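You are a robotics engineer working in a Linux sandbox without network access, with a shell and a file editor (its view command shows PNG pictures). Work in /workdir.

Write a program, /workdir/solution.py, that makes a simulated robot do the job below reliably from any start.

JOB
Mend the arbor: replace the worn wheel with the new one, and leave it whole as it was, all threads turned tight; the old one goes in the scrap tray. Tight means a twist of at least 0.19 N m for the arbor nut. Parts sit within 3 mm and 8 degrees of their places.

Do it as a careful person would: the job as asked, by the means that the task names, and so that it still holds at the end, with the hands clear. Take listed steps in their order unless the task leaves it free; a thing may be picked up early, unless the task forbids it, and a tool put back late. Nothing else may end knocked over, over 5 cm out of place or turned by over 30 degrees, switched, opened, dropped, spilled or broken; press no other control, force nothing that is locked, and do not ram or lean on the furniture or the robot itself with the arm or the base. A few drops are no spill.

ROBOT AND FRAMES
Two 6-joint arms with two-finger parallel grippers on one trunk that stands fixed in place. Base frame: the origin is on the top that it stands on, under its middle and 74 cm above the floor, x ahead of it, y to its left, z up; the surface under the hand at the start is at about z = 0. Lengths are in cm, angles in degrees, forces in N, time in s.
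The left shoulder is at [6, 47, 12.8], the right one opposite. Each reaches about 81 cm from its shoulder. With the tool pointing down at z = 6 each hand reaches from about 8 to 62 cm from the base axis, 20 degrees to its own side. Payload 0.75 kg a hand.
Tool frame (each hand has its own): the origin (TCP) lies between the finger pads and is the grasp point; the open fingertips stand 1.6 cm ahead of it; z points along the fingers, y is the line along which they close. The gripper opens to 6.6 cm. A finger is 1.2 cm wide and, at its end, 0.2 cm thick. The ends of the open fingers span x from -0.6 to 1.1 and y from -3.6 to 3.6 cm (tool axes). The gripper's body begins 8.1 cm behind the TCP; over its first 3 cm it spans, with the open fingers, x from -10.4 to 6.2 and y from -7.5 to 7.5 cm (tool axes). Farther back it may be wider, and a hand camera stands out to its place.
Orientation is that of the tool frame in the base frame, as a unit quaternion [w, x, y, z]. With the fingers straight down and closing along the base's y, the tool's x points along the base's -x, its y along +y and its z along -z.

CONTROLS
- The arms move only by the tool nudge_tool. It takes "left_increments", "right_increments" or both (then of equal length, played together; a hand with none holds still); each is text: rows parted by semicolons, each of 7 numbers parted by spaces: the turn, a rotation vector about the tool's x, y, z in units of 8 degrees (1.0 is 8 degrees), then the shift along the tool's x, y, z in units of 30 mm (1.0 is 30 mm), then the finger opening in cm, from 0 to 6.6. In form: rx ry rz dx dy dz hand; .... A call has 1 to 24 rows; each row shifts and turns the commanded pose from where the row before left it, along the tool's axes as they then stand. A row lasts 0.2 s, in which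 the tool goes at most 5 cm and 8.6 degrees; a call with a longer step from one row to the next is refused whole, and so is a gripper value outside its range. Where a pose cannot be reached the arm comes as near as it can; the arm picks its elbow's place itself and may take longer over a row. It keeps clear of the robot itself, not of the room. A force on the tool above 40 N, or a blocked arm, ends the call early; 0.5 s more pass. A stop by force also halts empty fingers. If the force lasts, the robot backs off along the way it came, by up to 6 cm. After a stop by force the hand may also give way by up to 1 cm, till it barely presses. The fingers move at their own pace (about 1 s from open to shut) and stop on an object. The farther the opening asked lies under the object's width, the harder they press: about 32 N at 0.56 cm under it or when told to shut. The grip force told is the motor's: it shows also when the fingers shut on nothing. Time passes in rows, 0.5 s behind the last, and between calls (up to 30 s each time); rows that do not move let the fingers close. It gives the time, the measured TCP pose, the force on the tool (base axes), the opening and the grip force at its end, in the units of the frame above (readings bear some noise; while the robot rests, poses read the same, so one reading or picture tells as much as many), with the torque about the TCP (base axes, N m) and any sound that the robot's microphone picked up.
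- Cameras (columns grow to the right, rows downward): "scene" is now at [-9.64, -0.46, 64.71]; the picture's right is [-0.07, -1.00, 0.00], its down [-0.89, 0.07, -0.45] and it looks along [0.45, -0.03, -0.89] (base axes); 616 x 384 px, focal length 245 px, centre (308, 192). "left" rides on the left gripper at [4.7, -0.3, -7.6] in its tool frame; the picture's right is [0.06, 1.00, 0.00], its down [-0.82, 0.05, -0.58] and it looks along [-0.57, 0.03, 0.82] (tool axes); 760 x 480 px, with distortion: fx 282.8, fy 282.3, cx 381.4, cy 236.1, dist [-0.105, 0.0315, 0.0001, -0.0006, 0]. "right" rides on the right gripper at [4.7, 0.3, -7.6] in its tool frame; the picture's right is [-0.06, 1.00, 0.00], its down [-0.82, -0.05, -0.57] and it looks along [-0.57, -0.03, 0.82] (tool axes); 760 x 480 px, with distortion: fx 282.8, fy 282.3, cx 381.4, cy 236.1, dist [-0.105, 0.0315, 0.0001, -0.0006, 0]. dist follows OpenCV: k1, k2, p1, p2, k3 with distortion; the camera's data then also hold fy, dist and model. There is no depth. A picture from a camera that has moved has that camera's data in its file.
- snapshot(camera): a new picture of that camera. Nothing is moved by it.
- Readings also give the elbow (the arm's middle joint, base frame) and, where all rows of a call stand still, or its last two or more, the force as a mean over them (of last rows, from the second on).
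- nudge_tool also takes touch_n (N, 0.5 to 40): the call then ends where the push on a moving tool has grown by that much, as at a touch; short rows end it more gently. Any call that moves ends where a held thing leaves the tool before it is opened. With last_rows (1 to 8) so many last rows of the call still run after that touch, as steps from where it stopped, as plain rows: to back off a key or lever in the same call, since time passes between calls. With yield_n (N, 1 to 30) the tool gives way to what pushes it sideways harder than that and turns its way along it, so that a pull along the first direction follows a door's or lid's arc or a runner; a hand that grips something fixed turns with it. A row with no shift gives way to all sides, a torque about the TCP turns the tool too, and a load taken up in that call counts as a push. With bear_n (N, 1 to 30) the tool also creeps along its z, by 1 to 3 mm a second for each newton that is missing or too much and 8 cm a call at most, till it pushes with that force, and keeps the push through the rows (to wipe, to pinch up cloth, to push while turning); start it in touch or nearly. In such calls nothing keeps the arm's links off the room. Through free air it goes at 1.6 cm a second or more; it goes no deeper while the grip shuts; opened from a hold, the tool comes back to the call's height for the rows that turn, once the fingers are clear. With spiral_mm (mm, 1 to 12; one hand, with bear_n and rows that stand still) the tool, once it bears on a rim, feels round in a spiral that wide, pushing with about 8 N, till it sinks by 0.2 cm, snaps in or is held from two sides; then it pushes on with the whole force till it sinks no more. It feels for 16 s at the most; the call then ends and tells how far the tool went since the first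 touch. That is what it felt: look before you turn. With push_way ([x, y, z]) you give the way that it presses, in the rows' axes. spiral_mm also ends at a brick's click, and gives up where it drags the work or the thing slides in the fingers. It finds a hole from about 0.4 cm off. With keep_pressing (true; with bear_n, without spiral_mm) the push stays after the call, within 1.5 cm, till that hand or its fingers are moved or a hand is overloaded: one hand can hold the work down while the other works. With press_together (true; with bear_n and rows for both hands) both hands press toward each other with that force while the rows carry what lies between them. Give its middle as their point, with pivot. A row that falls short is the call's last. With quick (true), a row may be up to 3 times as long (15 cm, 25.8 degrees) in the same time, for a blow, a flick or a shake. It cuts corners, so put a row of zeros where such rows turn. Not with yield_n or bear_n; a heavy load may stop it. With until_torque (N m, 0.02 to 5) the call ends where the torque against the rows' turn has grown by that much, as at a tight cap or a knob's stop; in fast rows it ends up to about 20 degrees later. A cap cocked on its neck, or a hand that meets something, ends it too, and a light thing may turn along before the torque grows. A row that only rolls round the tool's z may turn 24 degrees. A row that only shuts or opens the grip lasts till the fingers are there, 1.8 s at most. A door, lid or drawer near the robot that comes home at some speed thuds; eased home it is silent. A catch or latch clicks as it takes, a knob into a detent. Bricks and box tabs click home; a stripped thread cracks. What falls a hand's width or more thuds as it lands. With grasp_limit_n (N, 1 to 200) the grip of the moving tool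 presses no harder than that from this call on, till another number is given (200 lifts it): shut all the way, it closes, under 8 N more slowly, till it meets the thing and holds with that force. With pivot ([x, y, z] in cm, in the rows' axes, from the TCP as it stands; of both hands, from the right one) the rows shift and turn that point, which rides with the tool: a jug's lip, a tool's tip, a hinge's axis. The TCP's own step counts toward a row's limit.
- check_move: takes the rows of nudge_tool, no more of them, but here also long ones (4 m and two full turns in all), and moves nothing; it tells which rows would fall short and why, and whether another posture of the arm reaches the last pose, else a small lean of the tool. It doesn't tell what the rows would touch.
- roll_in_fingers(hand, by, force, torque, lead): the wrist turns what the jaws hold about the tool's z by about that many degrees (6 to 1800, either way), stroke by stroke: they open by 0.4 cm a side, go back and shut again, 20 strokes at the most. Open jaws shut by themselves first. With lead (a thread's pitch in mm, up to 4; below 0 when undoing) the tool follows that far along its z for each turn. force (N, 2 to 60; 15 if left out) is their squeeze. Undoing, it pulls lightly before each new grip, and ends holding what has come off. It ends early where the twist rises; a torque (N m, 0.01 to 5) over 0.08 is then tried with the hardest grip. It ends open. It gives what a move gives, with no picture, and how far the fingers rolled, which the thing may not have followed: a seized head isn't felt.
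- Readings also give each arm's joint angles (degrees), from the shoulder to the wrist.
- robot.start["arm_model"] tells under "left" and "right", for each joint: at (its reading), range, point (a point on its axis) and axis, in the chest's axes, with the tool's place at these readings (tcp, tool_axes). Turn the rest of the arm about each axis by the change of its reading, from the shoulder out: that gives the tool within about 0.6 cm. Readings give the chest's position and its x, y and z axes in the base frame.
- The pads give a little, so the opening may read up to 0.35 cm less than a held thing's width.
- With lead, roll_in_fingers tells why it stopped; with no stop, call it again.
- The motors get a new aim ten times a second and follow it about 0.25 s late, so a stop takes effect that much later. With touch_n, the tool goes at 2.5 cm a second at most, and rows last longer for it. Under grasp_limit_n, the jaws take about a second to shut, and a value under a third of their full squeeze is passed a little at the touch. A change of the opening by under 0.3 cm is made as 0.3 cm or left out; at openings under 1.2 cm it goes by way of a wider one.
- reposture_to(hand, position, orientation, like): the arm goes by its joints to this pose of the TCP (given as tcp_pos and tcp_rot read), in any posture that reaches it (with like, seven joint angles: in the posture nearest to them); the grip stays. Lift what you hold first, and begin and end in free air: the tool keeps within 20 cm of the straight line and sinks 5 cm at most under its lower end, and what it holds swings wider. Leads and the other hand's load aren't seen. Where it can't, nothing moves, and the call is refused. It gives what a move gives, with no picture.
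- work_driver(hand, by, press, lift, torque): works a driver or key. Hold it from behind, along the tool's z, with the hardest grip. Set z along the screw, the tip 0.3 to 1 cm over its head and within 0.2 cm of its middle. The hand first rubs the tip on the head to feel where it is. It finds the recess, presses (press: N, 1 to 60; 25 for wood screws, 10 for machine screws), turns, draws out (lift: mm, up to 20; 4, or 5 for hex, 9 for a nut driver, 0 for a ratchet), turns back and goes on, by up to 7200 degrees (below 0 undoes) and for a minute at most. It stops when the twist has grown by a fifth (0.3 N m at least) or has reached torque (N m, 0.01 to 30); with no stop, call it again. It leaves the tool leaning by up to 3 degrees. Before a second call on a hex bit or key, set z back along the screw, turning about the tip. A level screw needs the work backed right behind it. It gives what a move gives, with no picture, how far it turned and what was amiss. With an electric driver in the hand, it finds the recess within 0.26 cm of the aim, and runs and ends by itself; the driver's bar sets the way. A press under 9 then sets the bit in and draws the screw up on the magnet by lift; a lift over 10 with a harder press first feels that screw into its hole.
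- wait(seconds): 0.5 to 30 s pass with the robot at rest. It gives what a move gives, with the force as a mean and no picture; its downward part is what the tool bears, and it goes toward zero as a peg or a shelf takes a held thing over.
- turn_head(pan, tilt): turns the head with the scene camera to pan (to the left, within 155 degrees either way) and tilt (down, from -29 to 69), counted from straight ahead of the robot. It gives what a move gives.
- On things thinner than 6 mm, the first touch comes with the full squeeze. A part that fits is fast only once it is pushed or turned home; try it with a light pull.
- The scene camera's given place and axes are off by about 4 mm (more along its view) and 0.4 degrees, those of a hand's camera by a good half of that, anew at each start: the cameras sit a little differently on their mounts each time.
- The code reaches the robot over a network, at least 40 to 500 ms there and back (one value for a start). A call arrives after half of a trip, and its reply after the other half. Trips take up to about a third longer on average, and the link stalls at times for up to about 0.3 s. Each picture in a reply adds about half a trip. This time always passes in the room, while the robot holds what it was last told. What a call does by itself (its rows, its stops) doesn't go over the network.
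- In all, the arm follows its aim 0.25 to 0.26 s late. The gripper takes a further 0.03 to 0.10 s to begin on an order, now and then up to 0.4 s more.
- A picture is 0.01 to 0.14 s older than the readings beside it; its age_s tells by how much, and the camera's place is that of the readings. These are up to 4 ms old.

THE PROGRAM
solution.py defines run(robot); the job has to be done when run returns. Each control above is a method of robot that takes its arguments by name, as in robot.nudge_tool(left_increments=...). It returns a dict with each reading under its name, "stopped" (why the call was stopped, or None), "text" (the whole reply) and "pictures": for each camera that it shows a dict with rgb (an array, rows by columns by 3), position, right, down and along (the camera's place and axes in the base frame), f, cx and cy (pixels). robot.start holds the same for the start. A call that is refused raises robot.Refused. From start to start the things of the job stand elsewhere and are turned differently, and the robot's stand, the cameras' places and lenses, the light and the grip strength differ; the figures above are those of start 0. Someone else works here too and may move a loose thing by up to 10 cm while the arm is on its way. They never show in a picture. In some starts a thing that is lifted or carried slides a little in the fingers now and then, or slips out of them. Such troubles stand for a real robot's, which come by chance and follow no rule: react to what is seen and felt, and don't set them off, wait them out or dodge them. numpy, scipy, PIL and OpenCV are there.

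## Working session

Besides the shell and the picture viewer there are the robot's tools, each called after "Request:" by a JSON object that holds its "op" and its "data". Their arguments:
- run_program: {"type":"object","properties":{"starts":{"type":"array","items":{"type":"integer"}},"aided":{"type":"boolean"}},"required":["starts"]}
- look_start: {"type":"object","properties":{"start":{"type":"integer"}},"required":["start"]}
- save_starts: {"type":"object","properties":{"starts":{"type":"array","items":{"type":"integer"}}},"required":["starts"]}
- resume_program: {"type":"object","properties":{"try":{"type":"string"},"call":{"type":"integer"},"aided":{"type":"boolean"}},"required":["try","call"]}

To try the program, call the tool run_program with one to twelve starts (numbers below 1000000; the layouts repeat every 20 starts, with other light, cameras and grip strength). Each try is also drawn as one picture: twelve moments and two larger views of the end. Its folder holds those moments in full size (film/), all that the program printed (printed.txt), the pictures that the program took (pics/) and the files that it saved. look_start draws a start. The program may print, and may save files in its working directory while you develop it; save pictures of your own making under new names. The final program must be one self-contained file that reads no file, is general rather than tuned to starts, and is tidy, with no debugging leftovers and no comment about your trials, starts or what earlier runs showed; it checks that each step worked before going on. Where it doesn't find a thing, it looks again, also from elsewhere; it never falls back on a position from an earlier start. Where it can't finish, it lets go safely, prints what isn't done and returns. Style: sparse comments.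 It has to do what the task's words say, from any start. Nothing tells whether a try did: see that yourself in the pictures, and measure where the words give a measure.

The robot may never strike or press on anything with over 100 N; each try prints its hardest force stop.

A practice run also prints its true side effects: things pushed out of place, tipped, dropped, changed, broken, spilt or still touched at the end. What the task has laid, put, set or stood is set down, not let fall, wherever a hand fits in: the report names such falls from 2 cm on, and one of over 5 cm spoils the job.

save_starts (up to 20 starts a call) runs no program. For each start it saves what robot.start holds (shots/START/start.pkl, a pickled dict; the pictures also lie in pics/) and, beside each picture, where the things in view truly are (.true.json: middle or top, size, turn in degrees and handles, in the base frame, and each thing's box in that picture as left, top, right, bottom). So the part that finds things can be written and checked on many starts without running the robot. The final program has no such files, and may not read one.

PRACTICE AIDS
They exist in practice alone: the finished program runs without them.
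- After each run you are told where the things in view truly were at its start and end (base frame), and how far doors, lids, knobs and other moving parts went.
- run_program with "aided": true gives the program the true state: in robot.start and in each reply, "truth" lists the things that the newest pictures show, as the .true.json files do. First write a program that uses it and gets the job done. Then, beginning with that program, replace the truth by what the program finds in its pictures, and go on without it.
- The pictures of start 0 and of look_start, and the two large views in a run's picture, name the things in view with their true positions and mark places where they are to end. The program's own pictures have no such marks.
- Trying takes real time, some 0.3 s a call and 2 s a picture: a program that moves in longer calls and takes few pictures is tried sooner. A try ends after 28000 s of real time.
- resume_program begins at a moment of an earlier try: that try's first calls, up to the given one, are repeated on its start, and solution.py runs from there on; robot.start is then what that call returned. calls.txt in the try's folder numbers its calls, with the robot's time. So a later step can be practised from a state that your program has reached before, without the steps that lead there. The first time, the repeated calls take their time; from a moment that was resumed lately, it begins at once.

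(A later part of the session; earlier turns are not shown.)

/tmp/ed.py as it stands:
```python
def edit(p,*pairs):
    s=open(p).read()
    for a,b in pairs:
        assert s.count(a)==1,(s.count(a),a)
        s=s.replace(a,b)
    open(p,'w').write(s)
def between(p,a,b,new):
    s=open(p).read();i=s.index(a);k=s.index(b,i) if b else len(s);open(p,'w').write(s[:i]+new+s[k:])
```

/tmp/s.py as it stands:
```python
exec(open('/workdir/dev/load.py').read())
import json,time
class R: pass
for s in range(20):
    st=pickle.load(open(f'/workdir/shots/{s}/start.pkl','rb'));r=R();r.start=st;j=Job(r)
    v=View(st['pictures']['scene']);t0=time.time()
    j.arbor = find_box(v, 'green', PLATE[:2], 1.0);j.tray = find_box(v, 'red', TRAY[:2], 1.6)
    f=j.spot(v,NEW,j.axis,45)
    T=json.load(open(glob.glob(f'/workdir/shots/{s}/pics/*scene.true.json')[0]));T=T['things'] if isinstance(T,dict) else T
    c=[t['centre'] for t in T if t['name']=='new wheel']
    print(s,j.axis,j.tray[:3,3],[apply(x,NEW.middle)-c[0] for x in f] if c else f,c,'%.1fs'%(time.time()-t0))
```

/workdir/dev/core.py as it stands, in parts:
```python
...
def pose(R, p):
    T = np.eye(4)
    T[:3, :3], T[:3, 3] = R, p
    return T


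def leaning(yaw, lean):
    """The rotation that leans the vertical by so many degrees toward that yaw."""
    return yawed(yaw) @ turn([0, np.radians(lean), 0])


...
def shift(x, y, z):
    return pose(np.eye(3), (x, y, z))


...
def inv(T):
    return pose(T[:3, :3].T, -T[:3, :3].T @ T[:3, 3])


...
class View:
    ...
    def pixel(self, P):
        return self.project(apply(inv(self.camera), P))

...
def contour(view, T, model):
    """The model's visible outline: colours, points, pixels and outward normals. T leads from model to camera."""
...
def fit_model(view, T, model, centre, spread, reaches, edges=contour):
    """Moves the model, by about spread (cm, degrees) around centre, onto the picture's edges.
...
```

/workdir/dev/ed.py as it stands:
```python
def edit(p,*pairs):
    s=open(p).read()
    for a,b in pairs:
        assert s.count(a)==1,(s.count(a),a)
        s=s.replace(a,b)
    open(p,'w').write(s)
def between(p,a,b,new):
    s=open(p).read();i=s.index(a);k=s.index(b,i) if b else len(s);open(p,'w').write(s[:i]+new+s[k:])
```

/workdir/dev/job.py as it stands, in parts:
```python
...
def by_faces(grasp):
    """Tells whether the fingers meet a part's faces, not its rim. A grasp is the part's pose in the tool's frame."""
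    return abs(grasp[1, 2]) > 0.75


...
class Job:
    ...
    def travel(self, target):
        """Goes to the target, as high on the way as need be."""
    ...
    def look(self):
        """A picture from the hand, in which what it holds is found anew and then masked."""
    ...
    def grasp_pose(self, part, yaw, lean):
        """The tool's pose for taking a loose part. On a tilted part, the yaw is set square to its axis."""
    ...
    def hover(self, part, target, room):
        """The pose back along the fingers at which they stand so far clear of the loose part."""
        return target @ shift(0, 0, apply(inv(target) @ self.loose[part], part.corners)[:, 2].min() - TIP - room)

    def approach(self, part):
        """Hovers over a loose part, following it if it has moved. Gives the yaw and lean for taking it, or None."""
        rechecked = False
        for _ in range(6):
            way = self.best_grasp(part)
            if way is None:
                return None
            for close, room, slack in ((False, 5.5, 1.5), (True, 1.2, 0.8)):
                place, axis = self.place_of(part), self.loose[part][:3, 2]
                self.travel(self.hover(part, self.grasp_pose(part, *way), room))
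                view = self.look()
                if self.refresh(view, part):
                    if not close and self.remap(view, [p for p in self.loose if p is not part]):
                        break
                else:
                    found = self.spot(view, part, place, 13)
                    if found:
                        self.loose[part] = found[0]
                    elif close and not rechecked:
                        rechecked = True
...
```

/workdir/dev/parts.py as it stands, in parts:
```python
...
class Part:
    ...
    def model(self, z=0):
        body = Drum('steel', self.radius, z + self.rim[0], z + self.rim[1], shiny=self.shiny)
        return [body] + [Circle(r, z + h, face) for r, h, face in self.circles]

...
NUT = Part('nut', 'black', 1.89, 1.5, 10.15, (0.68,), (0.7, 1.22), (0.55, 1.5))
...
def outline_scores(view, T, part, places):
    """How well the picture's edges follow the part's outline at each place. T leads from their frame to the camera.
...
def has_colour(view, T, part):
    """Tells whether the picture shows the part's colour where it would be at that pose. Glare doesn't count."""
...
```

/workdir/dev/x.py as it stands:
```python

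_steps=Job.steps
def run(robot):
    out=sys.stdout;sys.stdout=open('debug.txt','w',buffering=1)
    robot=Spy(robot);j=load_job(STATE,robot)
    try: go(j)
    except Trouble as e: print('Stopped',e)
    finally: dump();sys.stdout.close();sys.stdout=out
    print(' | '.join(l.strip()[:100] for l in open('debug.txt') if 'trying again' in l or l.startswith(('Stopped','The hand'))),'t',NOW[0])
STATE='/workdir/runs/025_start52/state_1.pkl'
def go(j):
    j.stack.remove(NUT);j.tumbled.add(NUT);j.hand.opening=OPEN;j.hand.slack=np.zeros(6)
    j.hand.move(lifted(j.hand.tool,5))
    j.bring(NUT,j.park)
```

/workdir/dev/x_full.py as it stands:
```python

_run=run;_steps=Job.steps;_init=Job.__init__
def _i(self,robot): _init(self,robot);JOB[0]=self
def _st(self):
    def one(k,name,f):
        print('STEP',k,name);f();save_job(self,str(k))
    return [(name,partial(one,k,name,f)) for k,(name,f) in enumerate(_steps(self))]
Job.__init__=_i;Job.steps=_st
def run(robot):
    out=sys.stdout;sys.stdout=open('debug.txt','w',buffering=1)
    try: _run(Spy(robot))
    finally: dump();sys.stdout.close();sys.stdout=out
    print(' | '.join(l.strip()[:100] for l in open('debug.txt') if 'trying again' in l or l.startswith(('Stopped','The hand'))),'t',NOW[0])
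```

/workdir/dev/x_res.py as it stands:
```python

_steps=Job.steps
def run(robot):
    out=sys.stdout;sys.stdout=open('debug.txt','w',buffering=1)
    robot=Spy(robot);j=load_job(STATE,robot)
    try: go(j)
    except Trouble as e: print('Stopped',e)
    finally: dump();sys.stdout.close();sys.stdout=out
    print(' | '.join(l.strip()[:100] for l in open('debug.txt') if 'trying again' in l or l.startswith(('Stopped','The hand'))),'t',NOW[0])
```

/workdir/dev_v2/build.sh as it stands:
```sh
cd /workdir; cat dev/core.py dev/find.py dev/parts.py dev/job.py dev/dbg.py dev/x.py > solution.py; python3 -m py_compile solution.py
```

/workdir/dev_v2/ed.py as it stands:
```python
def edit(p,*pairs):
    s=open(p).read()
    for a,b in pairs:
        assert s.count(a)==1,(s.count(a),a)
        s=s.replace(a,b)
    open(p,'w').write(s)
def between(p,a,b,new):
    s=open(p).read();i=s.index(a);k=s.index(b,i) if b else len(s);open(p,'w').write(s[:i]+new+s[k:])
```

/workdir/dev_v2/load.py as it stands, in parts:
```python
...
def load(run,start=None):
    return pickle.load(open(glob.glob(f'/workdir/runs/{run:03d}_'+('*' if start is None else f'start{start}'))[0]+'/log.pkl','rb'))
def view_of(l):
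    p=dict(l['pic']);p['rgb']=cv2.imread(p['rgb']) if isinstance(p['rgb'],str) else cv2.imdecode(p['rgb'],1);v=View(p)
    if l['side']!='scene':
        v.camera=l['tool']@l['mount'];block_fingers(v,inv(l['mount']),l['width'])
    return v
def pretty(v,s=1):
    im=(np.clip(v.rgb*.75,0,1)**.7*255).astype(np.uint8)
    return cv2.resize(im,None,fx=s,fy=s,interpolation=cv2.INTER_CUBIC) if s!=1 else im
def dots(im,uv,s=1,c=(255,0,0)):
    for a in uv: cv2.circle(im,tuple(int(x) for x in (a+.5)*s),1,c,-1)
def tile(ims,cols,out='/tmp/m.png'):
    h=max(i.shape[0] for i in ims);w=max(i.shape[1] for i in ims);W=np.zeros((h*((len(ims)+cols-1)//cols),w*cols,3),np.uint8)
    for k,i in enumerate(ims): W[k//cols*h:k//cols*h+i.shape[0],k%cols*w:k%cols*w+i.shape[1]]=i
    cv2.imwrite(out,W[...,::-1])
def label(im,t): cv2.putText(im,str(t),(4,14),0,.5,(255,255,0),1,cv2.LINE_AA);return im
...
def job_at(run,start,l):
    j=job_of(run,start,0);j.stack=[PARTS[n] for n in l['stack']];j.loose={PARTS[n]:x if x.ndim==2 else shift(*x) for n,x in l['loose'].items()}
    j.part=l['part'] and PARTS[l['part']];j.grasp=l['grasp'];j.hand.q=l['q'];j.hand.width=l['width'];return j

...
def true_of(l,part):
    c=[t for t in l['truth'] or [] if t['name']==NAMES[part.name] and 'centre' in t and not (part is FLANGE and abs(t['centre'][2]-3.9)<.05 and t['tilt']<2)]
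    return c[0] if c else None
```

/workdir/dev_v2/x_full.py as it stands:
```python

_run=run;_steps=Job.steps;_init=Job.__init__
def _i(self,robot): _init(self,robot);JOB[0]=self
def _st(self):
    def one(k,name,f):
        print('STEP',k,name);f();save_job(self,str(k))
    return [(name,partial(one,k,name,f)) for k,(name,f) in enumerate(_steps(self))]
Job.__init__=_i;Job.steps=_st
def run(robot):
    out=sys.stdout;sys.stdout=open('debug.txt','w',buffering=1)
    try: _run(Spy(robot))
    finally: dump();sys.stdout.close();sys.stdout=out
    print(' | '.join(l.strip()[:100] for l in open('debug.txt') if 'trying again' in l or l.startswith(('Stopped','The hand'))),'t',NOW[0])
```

Request:
{"op": "resume_program", "data": {"try": "025_start52", "call": 129, "aided": true}}

```text
start 52: the program ran to its end; ended at 908 s after 107 calls; force stops 0; side effects: none; picture: runs/026_start52/film.png
truly, at the start (base frame, cm): new wheel middle [28.5, 28.3, 0.8], turned 59.0 degrees; blue wheel middle [22.0, 10.0, 8.5], turned -90.0 degrees; arbor flange middle [22.0, 10.0, 9.6], turned -90.0 degrees; arbor nut middle [22.0, 10.0, 10.9], turned -90.0 degrees; thread cap middle [22.0, 10.0, 12.7], turned -90.0 degrees; worn wheel middle [22.0, 10.0, 5.2], turned -90.0 degrees; scrap tray top [22.0, -10.0, 0.4], turned -90.0 degrees; scrap tray middle [22.0, -10.0, 1.4], turned -90.0 degrees; leaflet middle [52.0, 28.0, 13.3], turned -100.0 degrees
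truly, at the end (base frame, cm): arbor flange middle [22.0, 10.0, 3.9], turned -90.0 degrees; new wheel middle [28.5, 28.3, 0.8], turned 59.0 degrees; wheel spacer middle [22.0, 10.0, 6.9], turned -90.0 degrees; blue wheel middle [22.0, 10.0, 8.5], turned -90.0 degrees; arbor flange middle [22.0, 10.0, 9.6], turned -90.0 degrees; arbor nut middle [22.0, 15.1, 3.4], turned 97.0 degrees; thread cap middle [22.6, 22.8, 0.8], turned -90.0 degrees; worn wheel middle [22.0, 10.0, 5.2], turned -90.0 degrees; scrap tray top [22.0, -10.0, 0.4], turned -90.0 degrees; scrap tray middle [22.0, -10.0, 1.4], turned -90.0 degrees
Stopped the nut is not found where it can be taken t 907.8
```

```bash
cd /workdir && grep -v "sighted\|^     #" runs/026_start52/debug.txt | sed -e 's/ F \[.*\] w / w /' -e 's/\(| [^|]*\)| .*/\1/' | cut -c1-170 | head -70
```

```text
      find_lying L0 nut 1.22 c0 [ -3.68 -10.83   1.62] t135/90 | 1.22 c0 [ -3.7  -10.84   1.61] t45/-90 
      find_lying L1 nut 1.06 c0 [ -3.99 -12.76   1.49] t161/80 | 1.05 c0 [  4.15 -12.76   1.53] t161/101 
      find_lying L2 nut 1.44 c1 [-6.38 37.89  1.88] t88/169 | 0.76 c1 [-6.1  33.82  2.02] t84/175 
      best_grasp L2 nut None
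    approach nut #37 t222 [ 0.01 14.19 19.07] z [-0.1  0.2] yaw 75 w 5.26 g 0.0
      find_lying L3 nut 1.32 c0 [-3.2   6.79  1.83] t87/-90 | 1.15 c0 [ -2.23 -12.59   2.04] t139/91 
      find_lying L4 nut 1.31 c1 [-0.13  5.18  3.31] t90/-172 | 1.30 c1 [-0.18  5.19  3.38] t90/-173 
      best_grasp L4 nut [98. 24.]
      find_lying L5 nut 0.99 c0 [-1.84  6.79  1.92] t85/-91 | 0.96 c0 [-1.83  6.79  1.86] t95/89 
      find_lying L5 nut 1.11 c0 [-2.91  6.92  2.01] t91/91 | 1.09 c0 [-2.91  6.92  2.02] t89/-89 
      best_grasp L5 nut [93. 24.]
      find_lying L6 nut 1.14 c0 [3.25 6.97 1.79] t96/93 | 1.03 c0 [3.27 6.97 1.77] t84/-86 
      find_lying L6 nut 1.04 c0 [-3.1   7.05  1.78] t94/94 | 1.02 c0 [-3.11  7.04  1.72] t86/-86 
    approach nut #45 t278 [ 0.6  10.4  10.02] z [  1.2 -23.2] yaw 93 w 5.26 g 0.0
      find_lying L7 nut 1.16 c0 [4.02 1.41 3.45] t86/-14 | 1.09 c0 [3.18 7.42 1.78] t49/-91 
      find_lying L8 nut 1.67 c0 [ 6.11 18.32  2.54] t0/20 | 1.52 c0 [ 6.46 18.4   1.75] t36/172 
      find_lying L9 nut 1.64 c0 [ 6.19 18.58  2.97] t0/3 | 1.12 c0 [  4.16 -12.88   1.51] t160/77 
      find_lying L10 nut 1.50 c0 [ 6.42 18.66  1.45] t24/-111 | 1.47 c0 [ 6.27 18.18  2.51] t0/67 
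      find_lying L11 nut 1.67 c0 [ 6.44 18.54  1.61] t27/-94 | 1.63 c0 [ 6.54 18.37  1.77] t35/-159 
      find_lying L12 nut 1.31 c1 [-0.15  5.2   3.35] t90/-173 | 1.31 c1 [-0.14  5.19  3.33] t90/-174 
      best_grasp L12 nut [-83. -24.]
      find_lying L13 nut 0.87 c1 [0.03 2.75 3.08] t41/90 | 0.83 c1 [-0.03  2.65  3.  ] t42/71 
      find_lying L13 nut 0.85 c1 [0.04 2.92 3.26] t40/93 | 0.81 c1 [-0.12  2.95  3.57] t78/72 
    approach nut #60 t388 [-0.64  8.95 11.54] z [  3.2 -23.4] yaw -82 w 5.26 g 0.0
      find_lying L14 nut 1.22 c0 [4.04 1.13 3.42] t85/-13 | 1.08 c0 [3.23 7.52 1.83] t135/89 
      find_lying L15 nut 1.17 c0 [-5.06 -0.93  3.32] t82/-21 | 1.07 c0 [ 4.89 20.87  1.89] t90/-60 
      find_lying L16 nut 
      find_lying L17 nut 
      find_lying L18 nut 1.57 c1 [-0.13  5.24  3.39] t92/-174 | 1.54 c1 [-0.13  5.24  3.4 ] t91/-172 
      best_grasp L18 nut [96. 31.]
      find_lying L19 nut 0.79 c0 [-0.01  2.87  3.17] t46/-90
      find_lying L19 nut 1.06 c0 [-2.87  7.07  2.09] t85/-89 | 1.02 c0 [-2.83  7.06  1.91] t95/91 
    approach nut #72 t463 [-0.79  9.73 11.02] z [  3.  -29.5] yaw 96 w 5.26 g 0.1
      find_lying L20 nut 1.30 c0 [  4.01 -26.22   2.07] t136/89 | 1.27 c0 [  4.11 -26.46   1.68] t137/87 
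      find_lying L21 nut 1.35 c0 [ -3.47 -26.22   1.98] t138/86 | 1.34 c0 [ -3.52 -26.08   2.28] t85/-90 
      find_lying L22 nut 0.98 c0 [ 5.62 21.87  1.94] t86/-76 | 0.86 c0 [ 6.38 22.04  1.83] t80/-96
      find_lying L23 nut 
      find_lying L24 nut 0.85 c1 [13.5  66.02  1.88] t94/81 | 0.77 c0 [ 5.52 94.27  2.21] t88/4 
      find_lying L25 nut 1.11 c1 [15.88 66.16  1.83] t89/76 | 1.05 c1 [ 9.75 66.08  1.85] t92/79 
      best_grasp L25 nut [-14. -24.]
      find_lying L26 nut 0.84 c0 [18.33 66.36  1.92] t89/81 | 0.78 c0 [16.48 66.36  1.79] t93/91 
      find_lying L26 nut 0.93 c1 [10.39 66.69  1.99] t92/-79 | 0.93 c1 [10.61 66.78  2.03] t89/93 
      best_grasp L26 nut [ 11. -24.]
      find_lying L27 nut 0.80 c1 [11.77 65.83  1.77] t95/-90 | 0.70 c0 [11.76 65.83  1.78] t85/90
      find_lying L27 nut 0.70 c0 [14.53 65.8   1.9 ] t85/90 | 0.70 c0 [11.76 65.83  1.78] t85/90 
    approach nut #89 t591 [ 6.72 65.73  9.94] z [22.4  3.8] yaw 11 w 5.26 g 0.0
      best_grasp L27 nut [-11. -12.]
      find_lying L28 nut 0.77 c0 [10.47 65.87  1.72] t96/90 | 0.65 c1 [10.43 65.86  1.67] t83/-90
      find_lying L28 nut 0.67 c0 [ 5.21 65.87  1.88] t96/90 | 0.67 c0 [10.47 65.87  1.72] t96/90 
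    approach nut #91 t610 [ 7.81 66.24 10.65] z [11.8 -2.3] yaw -11 w 5.26 g 0.0
      find_lying L29 nut 0.75 c0 [13.65 94.21  2.11] t94/5
      find_lying L30 nut 1.21 c0 [-22.27  45.64   1.89] t84/-63 | 1.05 c0 [-20.42  46.56   1.44] t134/155 
      find_lying L31 nut 1.18 c0 [  6.79 -16.73   1.94] t93/-11 | 1.17 c0 [  4.22 -12.41   2.14] t147/89 
      find_lying L32 nut 1.22 c0 [ -4.65 -12.97   0.39] t180/-32 | 1.04 c0 [3.15 6.54 1.95] t88/-71 
      find_lying L33 nut 1.34 c0 [ 6.35 21.71  1.86] t88/-92 | 1.26 c0 [ 6.28 21.68  1.91] t88/-75 
      find_lying L34 nut 1.20 c0 [ 5.57 21.65  1.82] t89/-91 | 1.12 c0 [ 5.46 21.22  1.87] t92/-73 
      best_grasp L34 nut None
    approach nut #104 t712 [-8.39 26.31 21.82] z [ 0.  -0.4] yaw -110 w 5.26 g 0.1
      find_lying L35 nut 1.07 c0 [ -2.99 -12.62   1.68] t32/-84 | 1.00 c0 [ 5.39 -3.52  2.1 ] t87/-176 
      find_lying L36 nut 1.13 c1 [-0.13  5.41  3.34] t92/-175 | 1.06 c1 [-0.15  5.39  3.32] t92/-177 
      best_grasp L36 nut [95. 38.]
      find_lying L37 nut 0.90 c0 [-1.99  6.73  1.95] t91/-78 | 0.74 c1 [-0.03  3.21  3.42] t89/91
      find_lying L37 nut 1.18 c0 [-2.96  7.25  1.97] t99/91 | 1.10 c0 [2.95 6.71 1.95] t86/-79 
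    approach nut #111 t753 [-0.52 10.91 10.38] z [  3.3 -35.2] yaw 95 w 5.26 g 0.1
      find_lying L38 nut 1.62 c1 [-0.09  5.25  3.38] t90/-171 | 1.61 c1 [-0.1   5.25  3.38] t90/-172 
      best_grasp L38 nut [-81. -24.]
      find_lying L39 nut 0.89 c1 [-0.05  2.92  3.39] t84/82 | 0.80 c1 [0.04 2.78 3.04] t40/89 
      find_lying L39 nut 1.02 c1 [-0.11  3.01  3.49] t83/82 | 0.95 c1 [-0.08  3.12  3.46] t81/104 
      best_grasp L39 nut [82. 12.]
      find_lying L40 nut 0.92 c0 [2.11 1.69 3.34] t88/-133 | 0.90 c0 [2.13 1.66 3.43] t92/46 
```

```bash
cd /workdir && cat > /tmp/a.py <<'EOF'
exec(open('/workdir/dev/load.py').read())
ims=[]
for run,ks in ((26,(5,13,19,37,39)),(25,(14,15,17))):
  L=load(run,52)
  for k in ks:
    l=L[k];j=job_at(25,52,l);v=view_of(l);c=np.array(true_of(l,NUT)['centre'])
    R=leaning(-173,90);G=c+np.mgrid[-.8:.81:.05,-.8:.81:.05,0:1].reshape(3,-1).T
    T=inv(v.camera)@pose(R,(0,0,0));pl=G@R-NUT.middle;mean,gain=outline_scores(v,T,NUT,pl);b=gain.argmax();T=T@shift(*pl[b])
    F=fit_model(v,T,NUT.model(),NUT.middle,[.3,.3,.3,8,8,.01],(5,4,3,2,2))[0]
    print(k,G[b]-c,'rough %.2f %.2f'%(mean[b],gain[b]),'fit',np.ravel(outline_scores(v,F,NUT,np.zeros((1,3)))),has_colour(v,v.camera@F,NUT))
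    u=v.pixel(c[None])[0];s=int(3*283/np.linalg.norm(c-v.camera[:3,3]));im=pretty(v);im[v.blocked>0]//=2
    im=cv2.resize(cv2.getRectSubPix(im,(2*s,2*s),tuple(map(float,u))),(300,300),interpolation=cv2.INTER_CUBIC)
    dots(im,(contour(v,F,NUT.model())[2]-u)*150/s+150)
    ims.append(label(im,k))
tile(ims,4)
EOF
python3 /tmp/a.py
```

```text
5 [0.05 0.2  0.  ] rough 0.43 0.13 fit [0.48 0.18] True
13 [ 0.15 -0.35  0.  ] rough 0.52 0.22 fit [0.57 0.27] True
19 [0.05 0.3  0.  ] rough 0.40 0.10 fit [0.36 0.06] True
37 [0.  0.7 0. ] rough 0.50 0.20 fit [0.44 0.14] True
39 [0.05 0.25 0.  ] rough 0.49 0.19 fit [ 0.19 -0.11] True
14 [ 0.1 -0.1  0. ] rough 0.37 0.07 fit [0.35 0.05] True
15 [ 0.65 -0.55  0.  ] rough 0.47 0.17 fit [ 0.27 -0.03] True
17 [0.05 0.2  0.  ] rough 0.37 0.07 fit [ 0.25 -0.05] True
```

View /tmp/m.png

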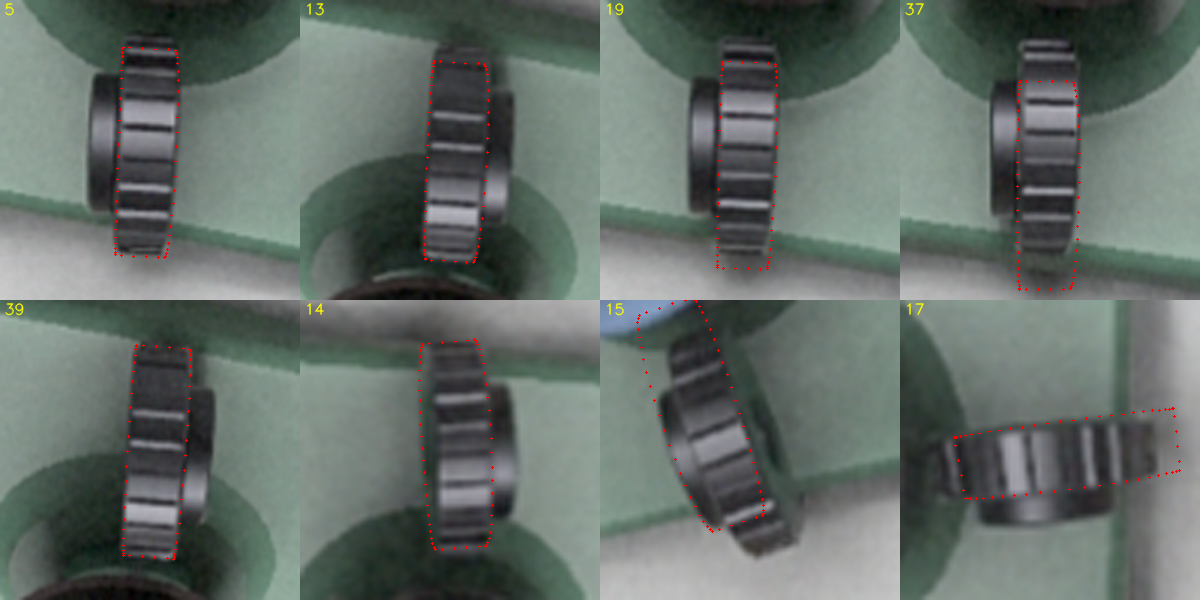

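```bash
cd /workdir && cat > /tmp/e9.py <<'EOF'
exec(open('dev/ed.py').read())
edit('dev/job.py',
('''                self.travel(self.hover(part, self.grasp_pose(part, *way), room))
                view = self.look()
''','''                above = self.hover(part, self.grasp_pose(part, *way), room)
                edge_on = by_faces(inv(above) @ self.loose[part])
                if edge_on and not close:
                    above = above @ shift(0, np.copysign(10, above[:3, 1] @ (self.hand.points[0] - place)), 0)
                self.travel(above)
                if edge_on and close:
                    return way
                view = self.look()
'''))
EOF
python3 /tmp/e9.py; sh dev/build.sh
```

```text
(no output)
```

Request:
{"op": "resume_program", "data": {"try": "025_start52", "call": 129, "aided": true}}

```text
start 52: the program ran to its end; ended at 328 s after 60 calls; force stops 0; side effects: none; picture: runs/027_start52/film.png
truly, at the start (base frame, cm): new wheel middle [28.5, 28.3, 0.8], turned 59.0 degrees; blue wheel middle [22.0, 10.0, 8.5], turned -90.0 degrees; arbor flange middle [22.0, 10.0, 9.6], turned -90.0 degrees; arbor nut middle [22.0, 10.0, 10.9], turned -90.0 degrees; thread cap middle [22.0, 10.0, 12.7], turned -90.0 degrees; worn wheel middle [22.0, 10.0, 5.2], turned -90.0 degrees; scrap tray top [22.0, -10.0, 0.4], turned -90.0 degrees; scrap tray middle [22.0, -10.0, 1.4], turned -90.0 degrees; leaflet middle [52.0, 28.0, 13.3], turned -100.0 degrees
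truly, at the end (base frame, cm): new wheel middle [28.5, 28.3, 0.8], turned 59.0 degrees; blue wheel middle [22.0, 10.0, 8.5], turned -90.0 degrees; arbor flange middle [22.0, 10.0, 9.6], turned -90.0 degrees; arbor nut middle [16.8, 22.8, 0.8], turned -125.0 degrees; thread cap middle [22.6, 22.8, 0.8], turned -90.0 degrees; worn wheel middle [22.0, 10.0, 5.2], turned -90.0 degrees; scrap tray top [22.0, -10.0, 0.4], turned -90.0 degrees; scrap tray middle [22.0, -10.0, 1.4], turned -90.0 degrees; leaflet middle [52.0, 28.0, 13.3], turned -100.0 degrees
 t 327.8
```

```bash
cd /workdir && grep -v "sighted\|^     #" runs/027_start52/debug.txt | sed -e 's/ F \[.*\] w / w /' -e 's/\(| [^|]*\)| .*/\1/' | cut -c1-150 | head -60
```

```text
      find_lying L0 nut 1.24 c0 [ -3.71 -10.76   1.55] t45/-90 | 1.22 c0 [ -3.71 -10.78   1.54] t135/90 
      find_lying L1 nut 1.08 c0 [ -3.92 -12.68   1.5 ] t160/76 | 1.05 c0 [  4.17 -12.71   1.51] t158/65 
      find_lying L2 nut 0.89 c1 [-6.23 37.8   1.95] t88/172 | 0.76 c0 [16.14  4.72  1.68] t143/179 
      find_lying L3 nut 1.19 c0 [ -2.52 -11.17   1.74] t53/-90 | 1.17 c0 [ -2.5  -12.69   2.  ] t41/-89 
      find_lying L4 nut 1.34 c1 [-0.12  5.18  3.32] t89/-172 | 1.33 c1 [-0.15  5.19  3.37] t89/-173 
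      best_grasp L4 nut [98. 24.]
      find_lying L5 nut 1.62 c1 [-0.16  5.2   3.43] t90/-173 | 1.61 c1 [-0.23  5.2   3.55] t90/-172 
    approach nut #44 t257 [-0.41  7.16  7.61] z [  2.8 -22.9] yaw 97 w 5.26 g 0.0
    search nut #44 t257 [-0.41  7.16  7.61] z [  2.8 -22.9] yaw 97 w 5.26 g 0.0
    close_on nut #48 t262 [-0.11  5.34  4.39] z [  3.4 -23.6] yaw 98 w 1.48 g 24.1
    pick nut #49 t264 [-0.19  6.02  7.66] z [  3.1 -22.7] yaw 97 w 1.48 g 23.6
      free_place L6 [-5.5 20.5  0. ] -45 lean 0
      >> #55 stopped in row 8 (left hand): touch
    set_down  #57 t277 [-5.66 20.71  7.39] z [-0.7  0.4] yaw -45 w 5.28 g 0.0
    park  #57 t277 [-5.66 20.71  7.39] z [-0.7  0.4] yaw -45 w 5.28 g 0.0
      best_grasp L7 nut [45. 38.]
      find_lying L8 nut 1.42 c1 [-5.54 20.76  1.89] t90/44 | 1.41 c1 [-5.5  20.78  1.99] t90/44 
      find_lying L9 nut 1.41 c1 [-5.53 20.78  2.04] t89/44 | 1.41 c1 [-5.54 20.77  1.98] t89/44 
    approach nut #61 t284 [-3.61 22.66  5.56] z [-25.4 -24.7] yaw 44 w 5.28 g 0.1
    close_on nut #64 t290 [-5.17 21.13  2.78] z [-25.5 -24.6] yaw 44 w 3.72 g 33.2
    pick nut #65 t292 [-5.09 21.23  6.33] z [-25.4 -24.6] yaw 44 w 3.72 g 32.6
      find_held L10 nut [ 1.01 -0.03  1.69] slant 50.7
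      free_place L10 [-5.5 13.   0. ] 0 lean -50
      find_held L11 nut [1.41 0.01 1.12] slant 49.3
      >> #71 stopped in row 5 (left hand): touch
    set_down  #73 t305 [-8.9  13.01  4.6 ] z [44.2  0. ] yaw -0 w 5.32 g 0.0
    park  #73 t305 [-8.9  13.01  4.6 ] z [44.2  0. ] yaw -0 w 5.32 g 0.0
      best_grasp L11 nut [-0.  0.]
      find_lying L12 nut 1.83 c1 [-4.38 13.26  1.24] t8/-117 | 1.81 c1 [-4.38 13.26  1.26] t7/-97 
      find_lying L13 nut 1.81 c1 [-4.4  13.26  1.22] t4/-69 | 1.78 c1 [-4.39 13.26  1.2 ] t1/-12 
    approach nut #77 t312 [-4.51 13.31  4.96] z [-0.5 -0.2] yaw 0 w 5.32 g 0.3
    close_on nut #80 t318 [-4.39 13.31  1.95] z [0.2 0.3] yaw -0 w 3.72 g 32.2
    pick nut #81 t319 [-4.48 13.29  5.6 ] z [-0.2  0.2] yaw -0 w 3.72 g 32.5
      find_held L14 nut [ 0.32 -0.    1.83] slant 1.2
    fetch nut #82 t319 [-4.48 13.29  5.6 ] z [-0.2  0.2] yaw -0 w 3.72 g 32.5
      free_place L14 [-5.5 13.   0. ] 0 lean 0
      find_held L15 nut [ 0.33 -0.    1.84] slant 1.4
      >> #86 stopped in row 7 (left hand): touch
    set_down  #88 t328 [-5.48 13.27  6.37] z [-0.3  0.5] yaw -0 w 5.32 g 0.1
    park  #88 t328 [-5.48 13.27  6.37] z [-0.3  0.5] yaw -0 w 5.32 g 0.1
```

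```bash
cd /workdir && cp dev/x_full.py dev/x.py && sh dev/build.sh
```

```text
(no output)
```

Request:
{"op": "run_program", "data": {"starts": [54,55,56,57,58,59,60,61,62,63,64,65], "aided": true}}

```text
start 54: the program ran to its end; ended at 592 s after 422 calls; force stops 0; side effects: none; picture: runs/028_start54/film.png
truly, at the start (base frame, cm): new wheel middle [7.8, 18.0, 0.8], turned 9.0 degrees; blue wheel middle [22.0, 10.0, 8.5], turned -90.0 degrees; arbor flange middle [22.0, 10.0, 9.6], turned -90.0 degrees; arbor nut middle [22.0, 10.0, 10.9], turned -90.0 degrees; thread cap middle [22.0, 10.0, 12.7], turned -90.0 degrees; worn wheel middle [22.0, 10.0, 5.2], turned -90.0 degrees; scrap tray top [22.0, -10.0, 0.4], turned -90.0 degrees; leaflet middle [45.3, 20.2, 13.3], turned -97.0 degrees; scrap tray middle [22.0, -10.0, 1.4], turned -90.0 degrees
truly, at the end (base frame, cm): new wheel middle [22.0, 10.0, 5.2], turned 9.0 degrees; blue wheel middle [22.0, 10.0, 8.5], turned -85.0 degrees; arbor flange middle [22.0, 10.0, 9.6], turned -90.0 degrees; arbor nut middle [22.0, 10.0, 10.9], turned -159.0 degrees; thread cap middle [22.0, 10.0, 12.7], turned -70.0 degrees; worn wheel middle [22.8, -11.4, 1.2], turned 180.0 degrees; scrap tray top [22.0, -10.0, 0.4], turned -90.0 degrees; leaflet middle [45.3, 20.2, 13.3], turned -97.0 degrees; scrap tray middle [22.0, -10.0, 1.4], turned -90.0 degrees
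 t 592.0

start 55: the program ran to its end; ended at 673 s after 428 calls; force stops 0; side effects: none; picture: runs/028_start55/film.png
truly, at the start (base frame, cm): new wheel middle [20.2, 32.4, 0.8], turned 61.0 degrees; blue wheel middle [22.0, 10.0, 8.5], turned -90.0 degrees; arbor flange middle [22.0, 10.0, 9.6], turned -90.0 degrees; arbor nut middle [22.0, 10.0, 10.9], turned -90.0 degrees; thread cap middle [22.0, 10.0, 12.7], turned -90.0 degrees; worn wheel middle [22.0, 10.0, 5.2], turned -90.0 degrees; scrap tray top [22.0, -10.0, 0.4], turned -90.0 degrees; leaflet middle [45.0, 7.4, 13.3], turned -106.0 degrees; scrap tray middle [22.0, -10.0, 1.4], turned -90.0 degrees
truly, at the end (base frame, cm): arbor flange middle [22.0, 10.0, 3.9], turned -90.0 degrees; new wheel middle [22.0, 10.0, 5.2], turned 65.0 degrees; blue wheel middle [22.0, 9.9, 8.5], turned -90.0 degrees; arbor flange middle [22.0, 10.0, 9.6], turned -91.0 degrees; arbor nut middle [22.0, 10.0, 10.9], turned -150.0 degrees; thread cap middle [22.0, 10.0, 12.7], turned -90.0 degrees; worn wheel middle [22.6, -10.6, 1.2], turned 180.0 degrees; scrap tray top [22.0, -10.0, 0.4], turned -90.0 degrees; leaflet middle [45.0, 7.4, 13.3], turned -106.0 degrees; scrap tray middle [22.0, -10.0, 1.4], turned -90.0 degrees
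 t 672.4

start 56: the program ran to its end; ended at 688 s after 445 calls; force stops 0; side effects: none; picture: runs/028_start56/film.png
truly, at the start (base frame, cm): new wheel middle [27.1, 23.8, 0.8], turned -38.0 degrees; blue wheel middle [22.0, 10.0, 8.5], turned -90.0 degrees; arbor flange middle [22.0, 10.0, 9.6], turned -90.0 degrees; arbor nut middle [22.0, 10.0, 10.9], turned -90.0 degrees; thread cap middle [22.0, 10.0, 12.7], turned -90.0 degrees; worn wheel middle [22.0, 10.0, 5.2], turned -90.0 degrees; scrap tray top [22.0, -10.0, 0.4], turned -90.0 degrees; leaflet middle [49.3, 18.8, 13.3], turned -102.0 degrees; scrap tray middle [22.0, -10.0, 1.4], turned -90.0 degrees
truly, at the end (base frame, cm): arbor flange middle [22.0, 10.0, 3.9], turned -90.0 degrees; new wheel middle [22.0, 10.0, 5.2], turned -129.0 degrees; blue wheel middle [22.0, 10.0, 8.5], turned -90.0 degrees; arbor flange middle [22.0, 10.0, 9.6], turned -91.0 degrees; arbor nut middle [22.0, 10.0, 10.9], turned -151.0 degrees; thread cap middle [22.0, 10.0, 12.7], turned -91.0 degrees; worn wheel middle [22.8, -10.7, 1.2], turned 177.0 degrees; scrap tray top [22.0, -10.0, 0.4], turned -90.0 degrees; leaflet middle [49.3, 18.8, 13.3], turned -102.0 degrees; scrap tray middle [22.0, -10.0, 1.4], turned -90.0 degrees
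 t 687.5

start 57: the program ran to its end; ended at 715 s after 435 calls; force stops 0; side effects: none; picture: runs/028_start57/film.png
truly, at the start (base frame, cm): new wheel middle [15.7, 25.8, 0.8], turned -8.0 degrees; blue wheel middle [22.0, 10.0, 8.5], turned -90.0 degrees; arbor flange middle [22.0, 10.0, 9.6], turned -90.0 degrees; arbor nut middle [22.0, 10.0, 10.9], turned -90.0 degrees; thread cap middle [22.0, 10.0, 12.7], turned -90.0 degrees; worn wheel middle [22.0, 10.0, 5.2], turned -90.0 degrees; scrap tray top [22.0, -10.0, 0.4], turned -90.0 degrees; scrap tray middle [22.0, -10.0, 1.4], turned -90.0 degrees; leaflet middle [52.6, 6.7, 13.3], turned -82.0 degrees
truly, at the end (base frame, cm): new wheel middle [22.0, 10.0, 5.2], turned -9.0 degrees; blue wheel middle [22.1, 10.0, 8.5], turned -90.0 degrees; arbor flange middle [22.1, 10.0, 9.6], turned -91.0 degrees; arbor nut middle [22.0, 10.0, 10.9], turned 179.0 degrees; thread cap middle [22.0, 10.0, 12.7], turned -89.0 degrees; worn wheel middle [22.6, -11.3, 1.2], turned 180.0 degrees; scrap tray top [22.0, -10.0, 0.4], turned -90.0 degrees; scrap tray middle [22.0, -10.0, 1.4], turned -90.0 degrees; leaflet middle [52.6, 6.7, 13.3], turned -82.0 degrees
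 t 714.6

start 58: the program ran to its end; ended at 645 s after 443 calls; force stops 0; side effects: none; picture: runs/028_start58/film.png
truly, at the start (base frame, cm): new wheel middle [23.5, 23.3, 0.8], turned -46.0 degrees; blue wheel middle [22.0, 10.0, 8.5], turned -90.0 degrees; arbor flange middle [22.0, 10.0, 9.6], turned -90.0 degrees; arbor nut middle [22.0, 10.0, 10.9], turned -90.0 degrees; thread cap middle [22.0, 10.0, 12.7], turned -90.0 degrees; worn wheel middle [22.0, 10.0, 5.2], turned -90.0 degrees; scrap tray top [22.0, -10.0, 0.4], turned -90.0 degrees; scrap tray middle [22.0, -10.0, 1.4], turned -90.0 degrees; leaflet middle [53.1, 4.4, 13.3], turned -98.0 degrees
truly, at the end (base frame, cm): new wheel middle [22.0, 10.0, 5.2], turned -45.0 degrees; blue wheel middle [22.0, 9.9, 8.5], turned -90.0 degrees; arbor flange middle [22.1, 10.0, 9.6], turned -90.0 degrees; arbor nut middle [22.0, 10.0, 10.9], turned 176.0 degrees; thread cap middle [22.0, 10.0, 12.7], turned -91.0 degrees; worn wheel middle [22.9, -10.6, 1.2], turned 180.0 degrees; scrap tray top [22.0, -10.0, 0.4], turned -90.0 degrees; scrap tray middle [22.0, -10.0, 1.4], turned -90.0 degrees; leaflet middle [53.1, 4.4, 13.3], turned -98.0 degrees
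 t 644.7

start 59: the program ran to its end; ended at 788 s after 429 calls; force stops 0; side effects: none; picture: runs/028_start59/film.png
truly, at the start (base frame, cm): new wheel middle [20.4, 19.7, 0.8], turned -170.0 degrees; blue wheel middle [22.0, 10.0, 8.5], turned -90.0 degrees; arbor flange middle [22.0, 10.0, 9.6], turned -90.0 degrees; arbor nut middle [22.0, 10.0, 10.9], turned -90.0 degrees; thread cap middle [22.0, 10.0, 12.7], turned -90.0 degrees; worn wheel middle [22.0, 10.0, 5.2], turned -90.0 degrees; scrap tray top [22.0, -10.0, 0.4], turned -90.0 degrees; leaflet middle [43.7, 27.7, 13.3], turned -110.0 degrees; scrap tray middle [22.0, -10.0, 1.4], turned -90.0 degrees
truly, at the end (base frame, cm): new wheel middle [22.0, 10.0, 5.2], turned 101.0 degrees; blue wheel middle [21.9, 10.0, 8.5], turned -90.0 degrees; arbor flange middle [22.0, 10.0, 9.6], turned -89.0 degrees; arbor nut middle [22.0, 10.0, 10.9], turned -161.0 degrees; thread cap middle [22.0, 10.0, 12.7], turned -91.0 degrees; worn wheel middle [22.6, -11.1, 1.2], turned 177.0 degrees; scrap tray top [22.0, -10.0, 0.4], turned -90.0 degrees; leaflet middle [43.7, 27.7, 13.3], turned -110.0 degrees; scrap tray middle [22.0, -10.0, 1.4], turned -90.0 degrees
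 t 788.3

start 60: the program ran to its end; ended at 614 s after 447 calls; force stops 0; side effects: none; picture: runs/028_start60/film.png
truly, at the start (base frame, cm): new wheel middle [9.7, 16.3, 0.8], turned 22.0 degrees; blue wheel middle [22.0, 10.0, 8.5], turned -90.0 degrees; arbor flange middle [22.0, 10.0, 9.6], turned -90.0 degrees; arbor nut middle [22.0, 10.0, 10.9], turned -90.0 degrees; thread cap middle [22.0, 10.0, 12.7], turned -90.0 degrees; worn wheel middle [22.0, 10.0, 5.2], turned -90.0 degrees; scrap tray top [22.0, -10.0, 0.4], turned -90.0 degrees; scrap tray middle [22.0, -10.0, 1.4], turned -90.0 degrees; leaflet middle [54.9, 2.7, 13.3], turned -80.0 degrees
truly, at the end (base frame, cm): new wheel middle [22.0, 9.9, 5.2], turned 38.0 degrees; blue wheel middle [22.0, 10.0, 8.5], turned -90.0 degrees; arbor flange middle [22.0, 10.0, 9.6], turned -87.0 degrees; arbor nut middle [22.0, 10.0, 10.9], turned -159.0 degrees; thread cap middle [22.0, 10.0, 12.7], turned -90.0 degrees; worn wheel middle [22.8, -10.3, 1.2], turned 180.0 degrees; scrap tray top [22.0, -10.0, 0.4], turned -90.0 degrees; scrap tray middle [22.0, -10.0, 1.4], turned -90.0 degrees; leaflet middle [54.9, 2.7, 13.3], turned -80.0 degrees
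 t 614.2

start 61: the program ran to its end; ended at 861 s after 449 calls; force stops 0; side effects: none; picture: runs/028_start61/film.png
truly, at the start (base frame, cm): new wheel middle [20.2, 21.8, 0.8], turned 167.0 degrees; blue wheel middle [22.0, 5.0, 8.5], turned -90.0 degrees; arbor flange middle [22.0, 5.0, 9.6], turned -90.0 degrees; arbor nut middle [22.0, 5.0, 10.9], turned -90.0 degrees; thread cap middle [22.0, 5.0, 12.7], turned -90.0 degrees; worn wheel middle [22.0, 5.0, 5.2], turned -90.0 degrees; scrap tray top [22.0, -15.0, 0.4], turned -90.0 degrees; scrap tray middle [22.0, -15.0, 1.4], turned -90.0 degrees; leaflet middle [49.2, 4.9, 13.3], turned -89.0 degrees
truly, at the end (base frame, cm): arbor flange middle [22.0, 4.9, 3.9], turned -90.0 degrees; new wheel middle [22.0, 5.0, 5.2], turned 165.0 degrees; wheel spacer middle [22.1, 5.0, 6.9], turned -89.0 degrees; blue wheel middle [22.1, 5.0, 8.5], turned -90.0 degrees; arbor flange middle [22.0, 5.0, 9.6], turned -91.0 degrees; arbor nut middle [22.0, 5.0, 10.9], turned -98.0 degrees; thread cap middle [22.0, 5.0, 12.7], turned -89.0 degrees; worn wheel middle [22.5, -14.3, 1.2], turned 179.0 degrees; scrap tray top [22.0, -15.0, 0.4], turned -90.0 degrees; leaflet middle [49.2, 4.9, 13.3], turned -89.0 degrees; scrap tray middle [22.0, -15.0, 1.4], turned -90.0 degrees
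 t 860.6

start 62: the program ran to its end; ended at 742 s after 451 calls; force stops 0; side effects: none; picture: runs/028_start62/film.png
truly, at the start (base frame, cm): new wheel middle [10.3, 13.9, 0.8], turned 102.0 degrees; blue wheel middle [27.0, 5.0, 8.5], turned -90.0 degrees; arbor flange middle [27.0, 5.0, 9.6], turned -90.0 degrees; arbor nut middle [27.0, 5.0, 10.9], turned -90.0 degrees; thread cap middle [27.0, 5.0, 12.7], turned -90.0 degrees; worn wheel middle [27.0, 5.0, 5.2], turned -90.0 degrees; scrap tray top [27.0, -15.0, 0.4], turned -90.0 degrees; scrap tray middle [27.0, -15.0, 1.4], turned -90.0 degrees; leaflet middle [49.0, 22.9, 13.3], turned -75.0 degrees
truly, at the end (base frame, cm): arbor flange middle [27.0, 5.0, 3.9], turned -90.0 degrees; new wheel middle [27.0, 5.0, 5.2], turned 103.0 degrees; wheel spacer middle [27.0, 4.9, 6.9], turned -91.0 degrees; blue wheel middle [27.0, 5.0, 8.5], turned -90.0 degrees; arbor flange middle [27.0, 5.0, 9.6], turned -90.0 degrees; arbor nut middle [27.0, 5.0, 10.9], turned -156.0 degrees; thread cap middle [27.0, 5.0, 12.7], turned -105.0 degrees; worn wheel middle [27.6, -15.1, 1.2], turned 179.0 degrees; scrap tray top [27.0, -15.0, 0.4], turned -90.0 degrees; leaflet middle [49.0, 22.9, 13.3], turned -75.0 degrees; scrap tray middle [27.0, -15.0, 1.4], turned -90.0 degrees
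 t 742.4

start 63: the program ran to its end; ended at 649 s after 455 calls; force stops 0; side effects: none; picture: runs/028_start63/film.png
truly, at the start (base frame, cm): new wheel middle [5.2, 13.1, 0.8], turned -67.0 degrees; blue wheel middle [22.0, 10.0, 8.5], turned -90.0 degrees; arbor flange middle [22.0, 10.0, 9.6], turned -90.0 degrees; arbor nut middle [22.0, 10.0, 10.9], turned -90.0 degrees; thread cap middle [22.0, 10.0, 12.7], turned -90.0 degrees; worn wheel middle [22.0, 10.0, 5.2], turned -90.0 degrees; scrap tray top [22.0, -10.0, 0.4], turned -90.0 degrees; scrap tray middle [22.0, -10.0, 1.4], turned -90.0 degrees; leaflet middle [51.3, 11.6, 13.3], turned -79.0 degrees
truly, at the end (base frame, cm): new wheel middle [22.0, 10.0, 5.2], turned -68.0 degrees; blue wheel middle [22.0, 9.9, 8.5], turned -90.0 degrees; arbor flange middle [22.0, 10.0, 9.6], turned -87.0 degrees; arbor nut middle [22.0, 10.0, 10.9], turned -147.0 degrees; thread cap middle [22.0, 10.0, 12.7], turned 140.0 degrees; worn wheel middle [22.7, -10.5, 1.2], turned 180.0 degrees; scrap tray top [22.0, -10.0, 0.4], turned -90.0 degrees; leaflet middle [51.3, 11.6, 13.3], turned -79.0 degrees; scrap tray middle [22.0, -10.0, 1.4], turned -90.0 degrees
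the worn wheel left the fingers; trying again t 648.5

start 64: the program ran to its end; ended at 734 s after 470 calls; force stops 0; side effects: none; picture: runs/028_start64/film.png
truly, at the start (base frame, cm): new wheel middle [18.6, 9.1, 0.8], turned 9.0 degrees; blue wheel middle [27.0, 5.0, 8.5], turned -90.0 degrees; arbor flange middle [27.0, 5.0, 9.6], turned -90.0 degrees; arbor nut middle [27.0, 5.0, 10.9], turned -90.0 degrees; thread cap middle [27.0, 5.0, 12.7], turned -90.0 degrees; worn wheel middle [27.0, 5.0, 5.2], turned -90.0 degrees; scrap tray top [27.0, -15.0, 0.4], turned -90.0 degrees; scrap tray middle [27.0, -15.0, 1.4], turned -90.0 degrees; leaflet middle [47.8, 9.7, 13.3], turned -81.0 degrees
truly, at the end (base frame, cm): arbor flange middle [27.0, 5.0, 3.9], turned -90.0 degrees; new wheel middle [27.0, 5.0, 5.2], turned 10.0 degrees; wheel spacer middle [27.0, 5.0, 6.9], turned -89.0 degrees; blue wheel middle [27.0, 5.0, 8.5], turned -90.0 degrees; arbor flange middle [27.1, 5.0, 9.6], turned -94.0 degrees; arbor nut middle [27.0, 5.0, 10.9], turned -146.0 degrees; thread cap middle [27.0, 5.0, 12.7], turned -92.0 degrees; worn wheel middle [27.9, -14.9, 1.2], turned -179.0 degrees; scrap tray top [27.0, -15.0, 0.4], turned -90.0 degrees; leaflet middle [47.8, 9.7, 13.3], turned -81.0 degrees; scrap tray middle [27.0, -15.0, 1.4], turned -90.0 degrees
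 t 734.1

start 65: the program ran to its end; ended at 611 s after 426 calls; force stops 0; side effects: none; picture: runs/028_start65/film.png
truly, at the start (base frame, cm): new wheel middle [30.0, 22.4, 0.8], turned -174.0 degrees; blue wheel middle [22.0, 10.0, 8.5], turned -90.0 degrees; arbor flange middle [22.0, 10.0, 9.6], turned -90.0 degrees; arbor nut middle [22.0, 10.0, 10.9], turned -90.0 degrees; thread cap middle [22.0, 10.0, 12.7], turned -90.0 degrees; worn wheel middle [22.0, 10.0, 5.2], turned -90.0 degrees; scrap tray top [22.0, -10.0, 0.4], turned -90.0 degrees; scrap tray middle [22.0, -10.0, 1.4], turned -90.0 degrees; leaflet middle [50.9, 17.5, 13.3], turned -101.0 degrees
truly, at the end (base frame, cm): arbor flange middle [22.0, 10.0, 3.9], turned -90.0 degrees; new wheel middle [22.0, 10.0, 5.2], turned -10.0 degrees; wheel spacer middle [22.0, 9.9, 6.9], turned -89.0 degrees; blue wheel middle [22.0, 9.9, 8.5], turned -90.0 degrees; arbor flange middle [22.0, 10.0, 9.6], turned -90.0 degrees; arbor nut middle [22.0, 10.0, 10.9], turned -146.0 degrees; thread cap middle [22.0, 10.0, 12.7], turned -90.0 degrees; worn wheel middle [22.6, -10.6, 1.2], turned -180.0 degrees; scrap tray top [22.0, -10.0, 0.4], turned -90.0 degrees; leaflet middle [50.9, 17.5, 13.3], turned -101.0 degrees; scrap tray middle [22.0, -10.0, 1.4], turned -90.0 degrees
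 t 610.8
```

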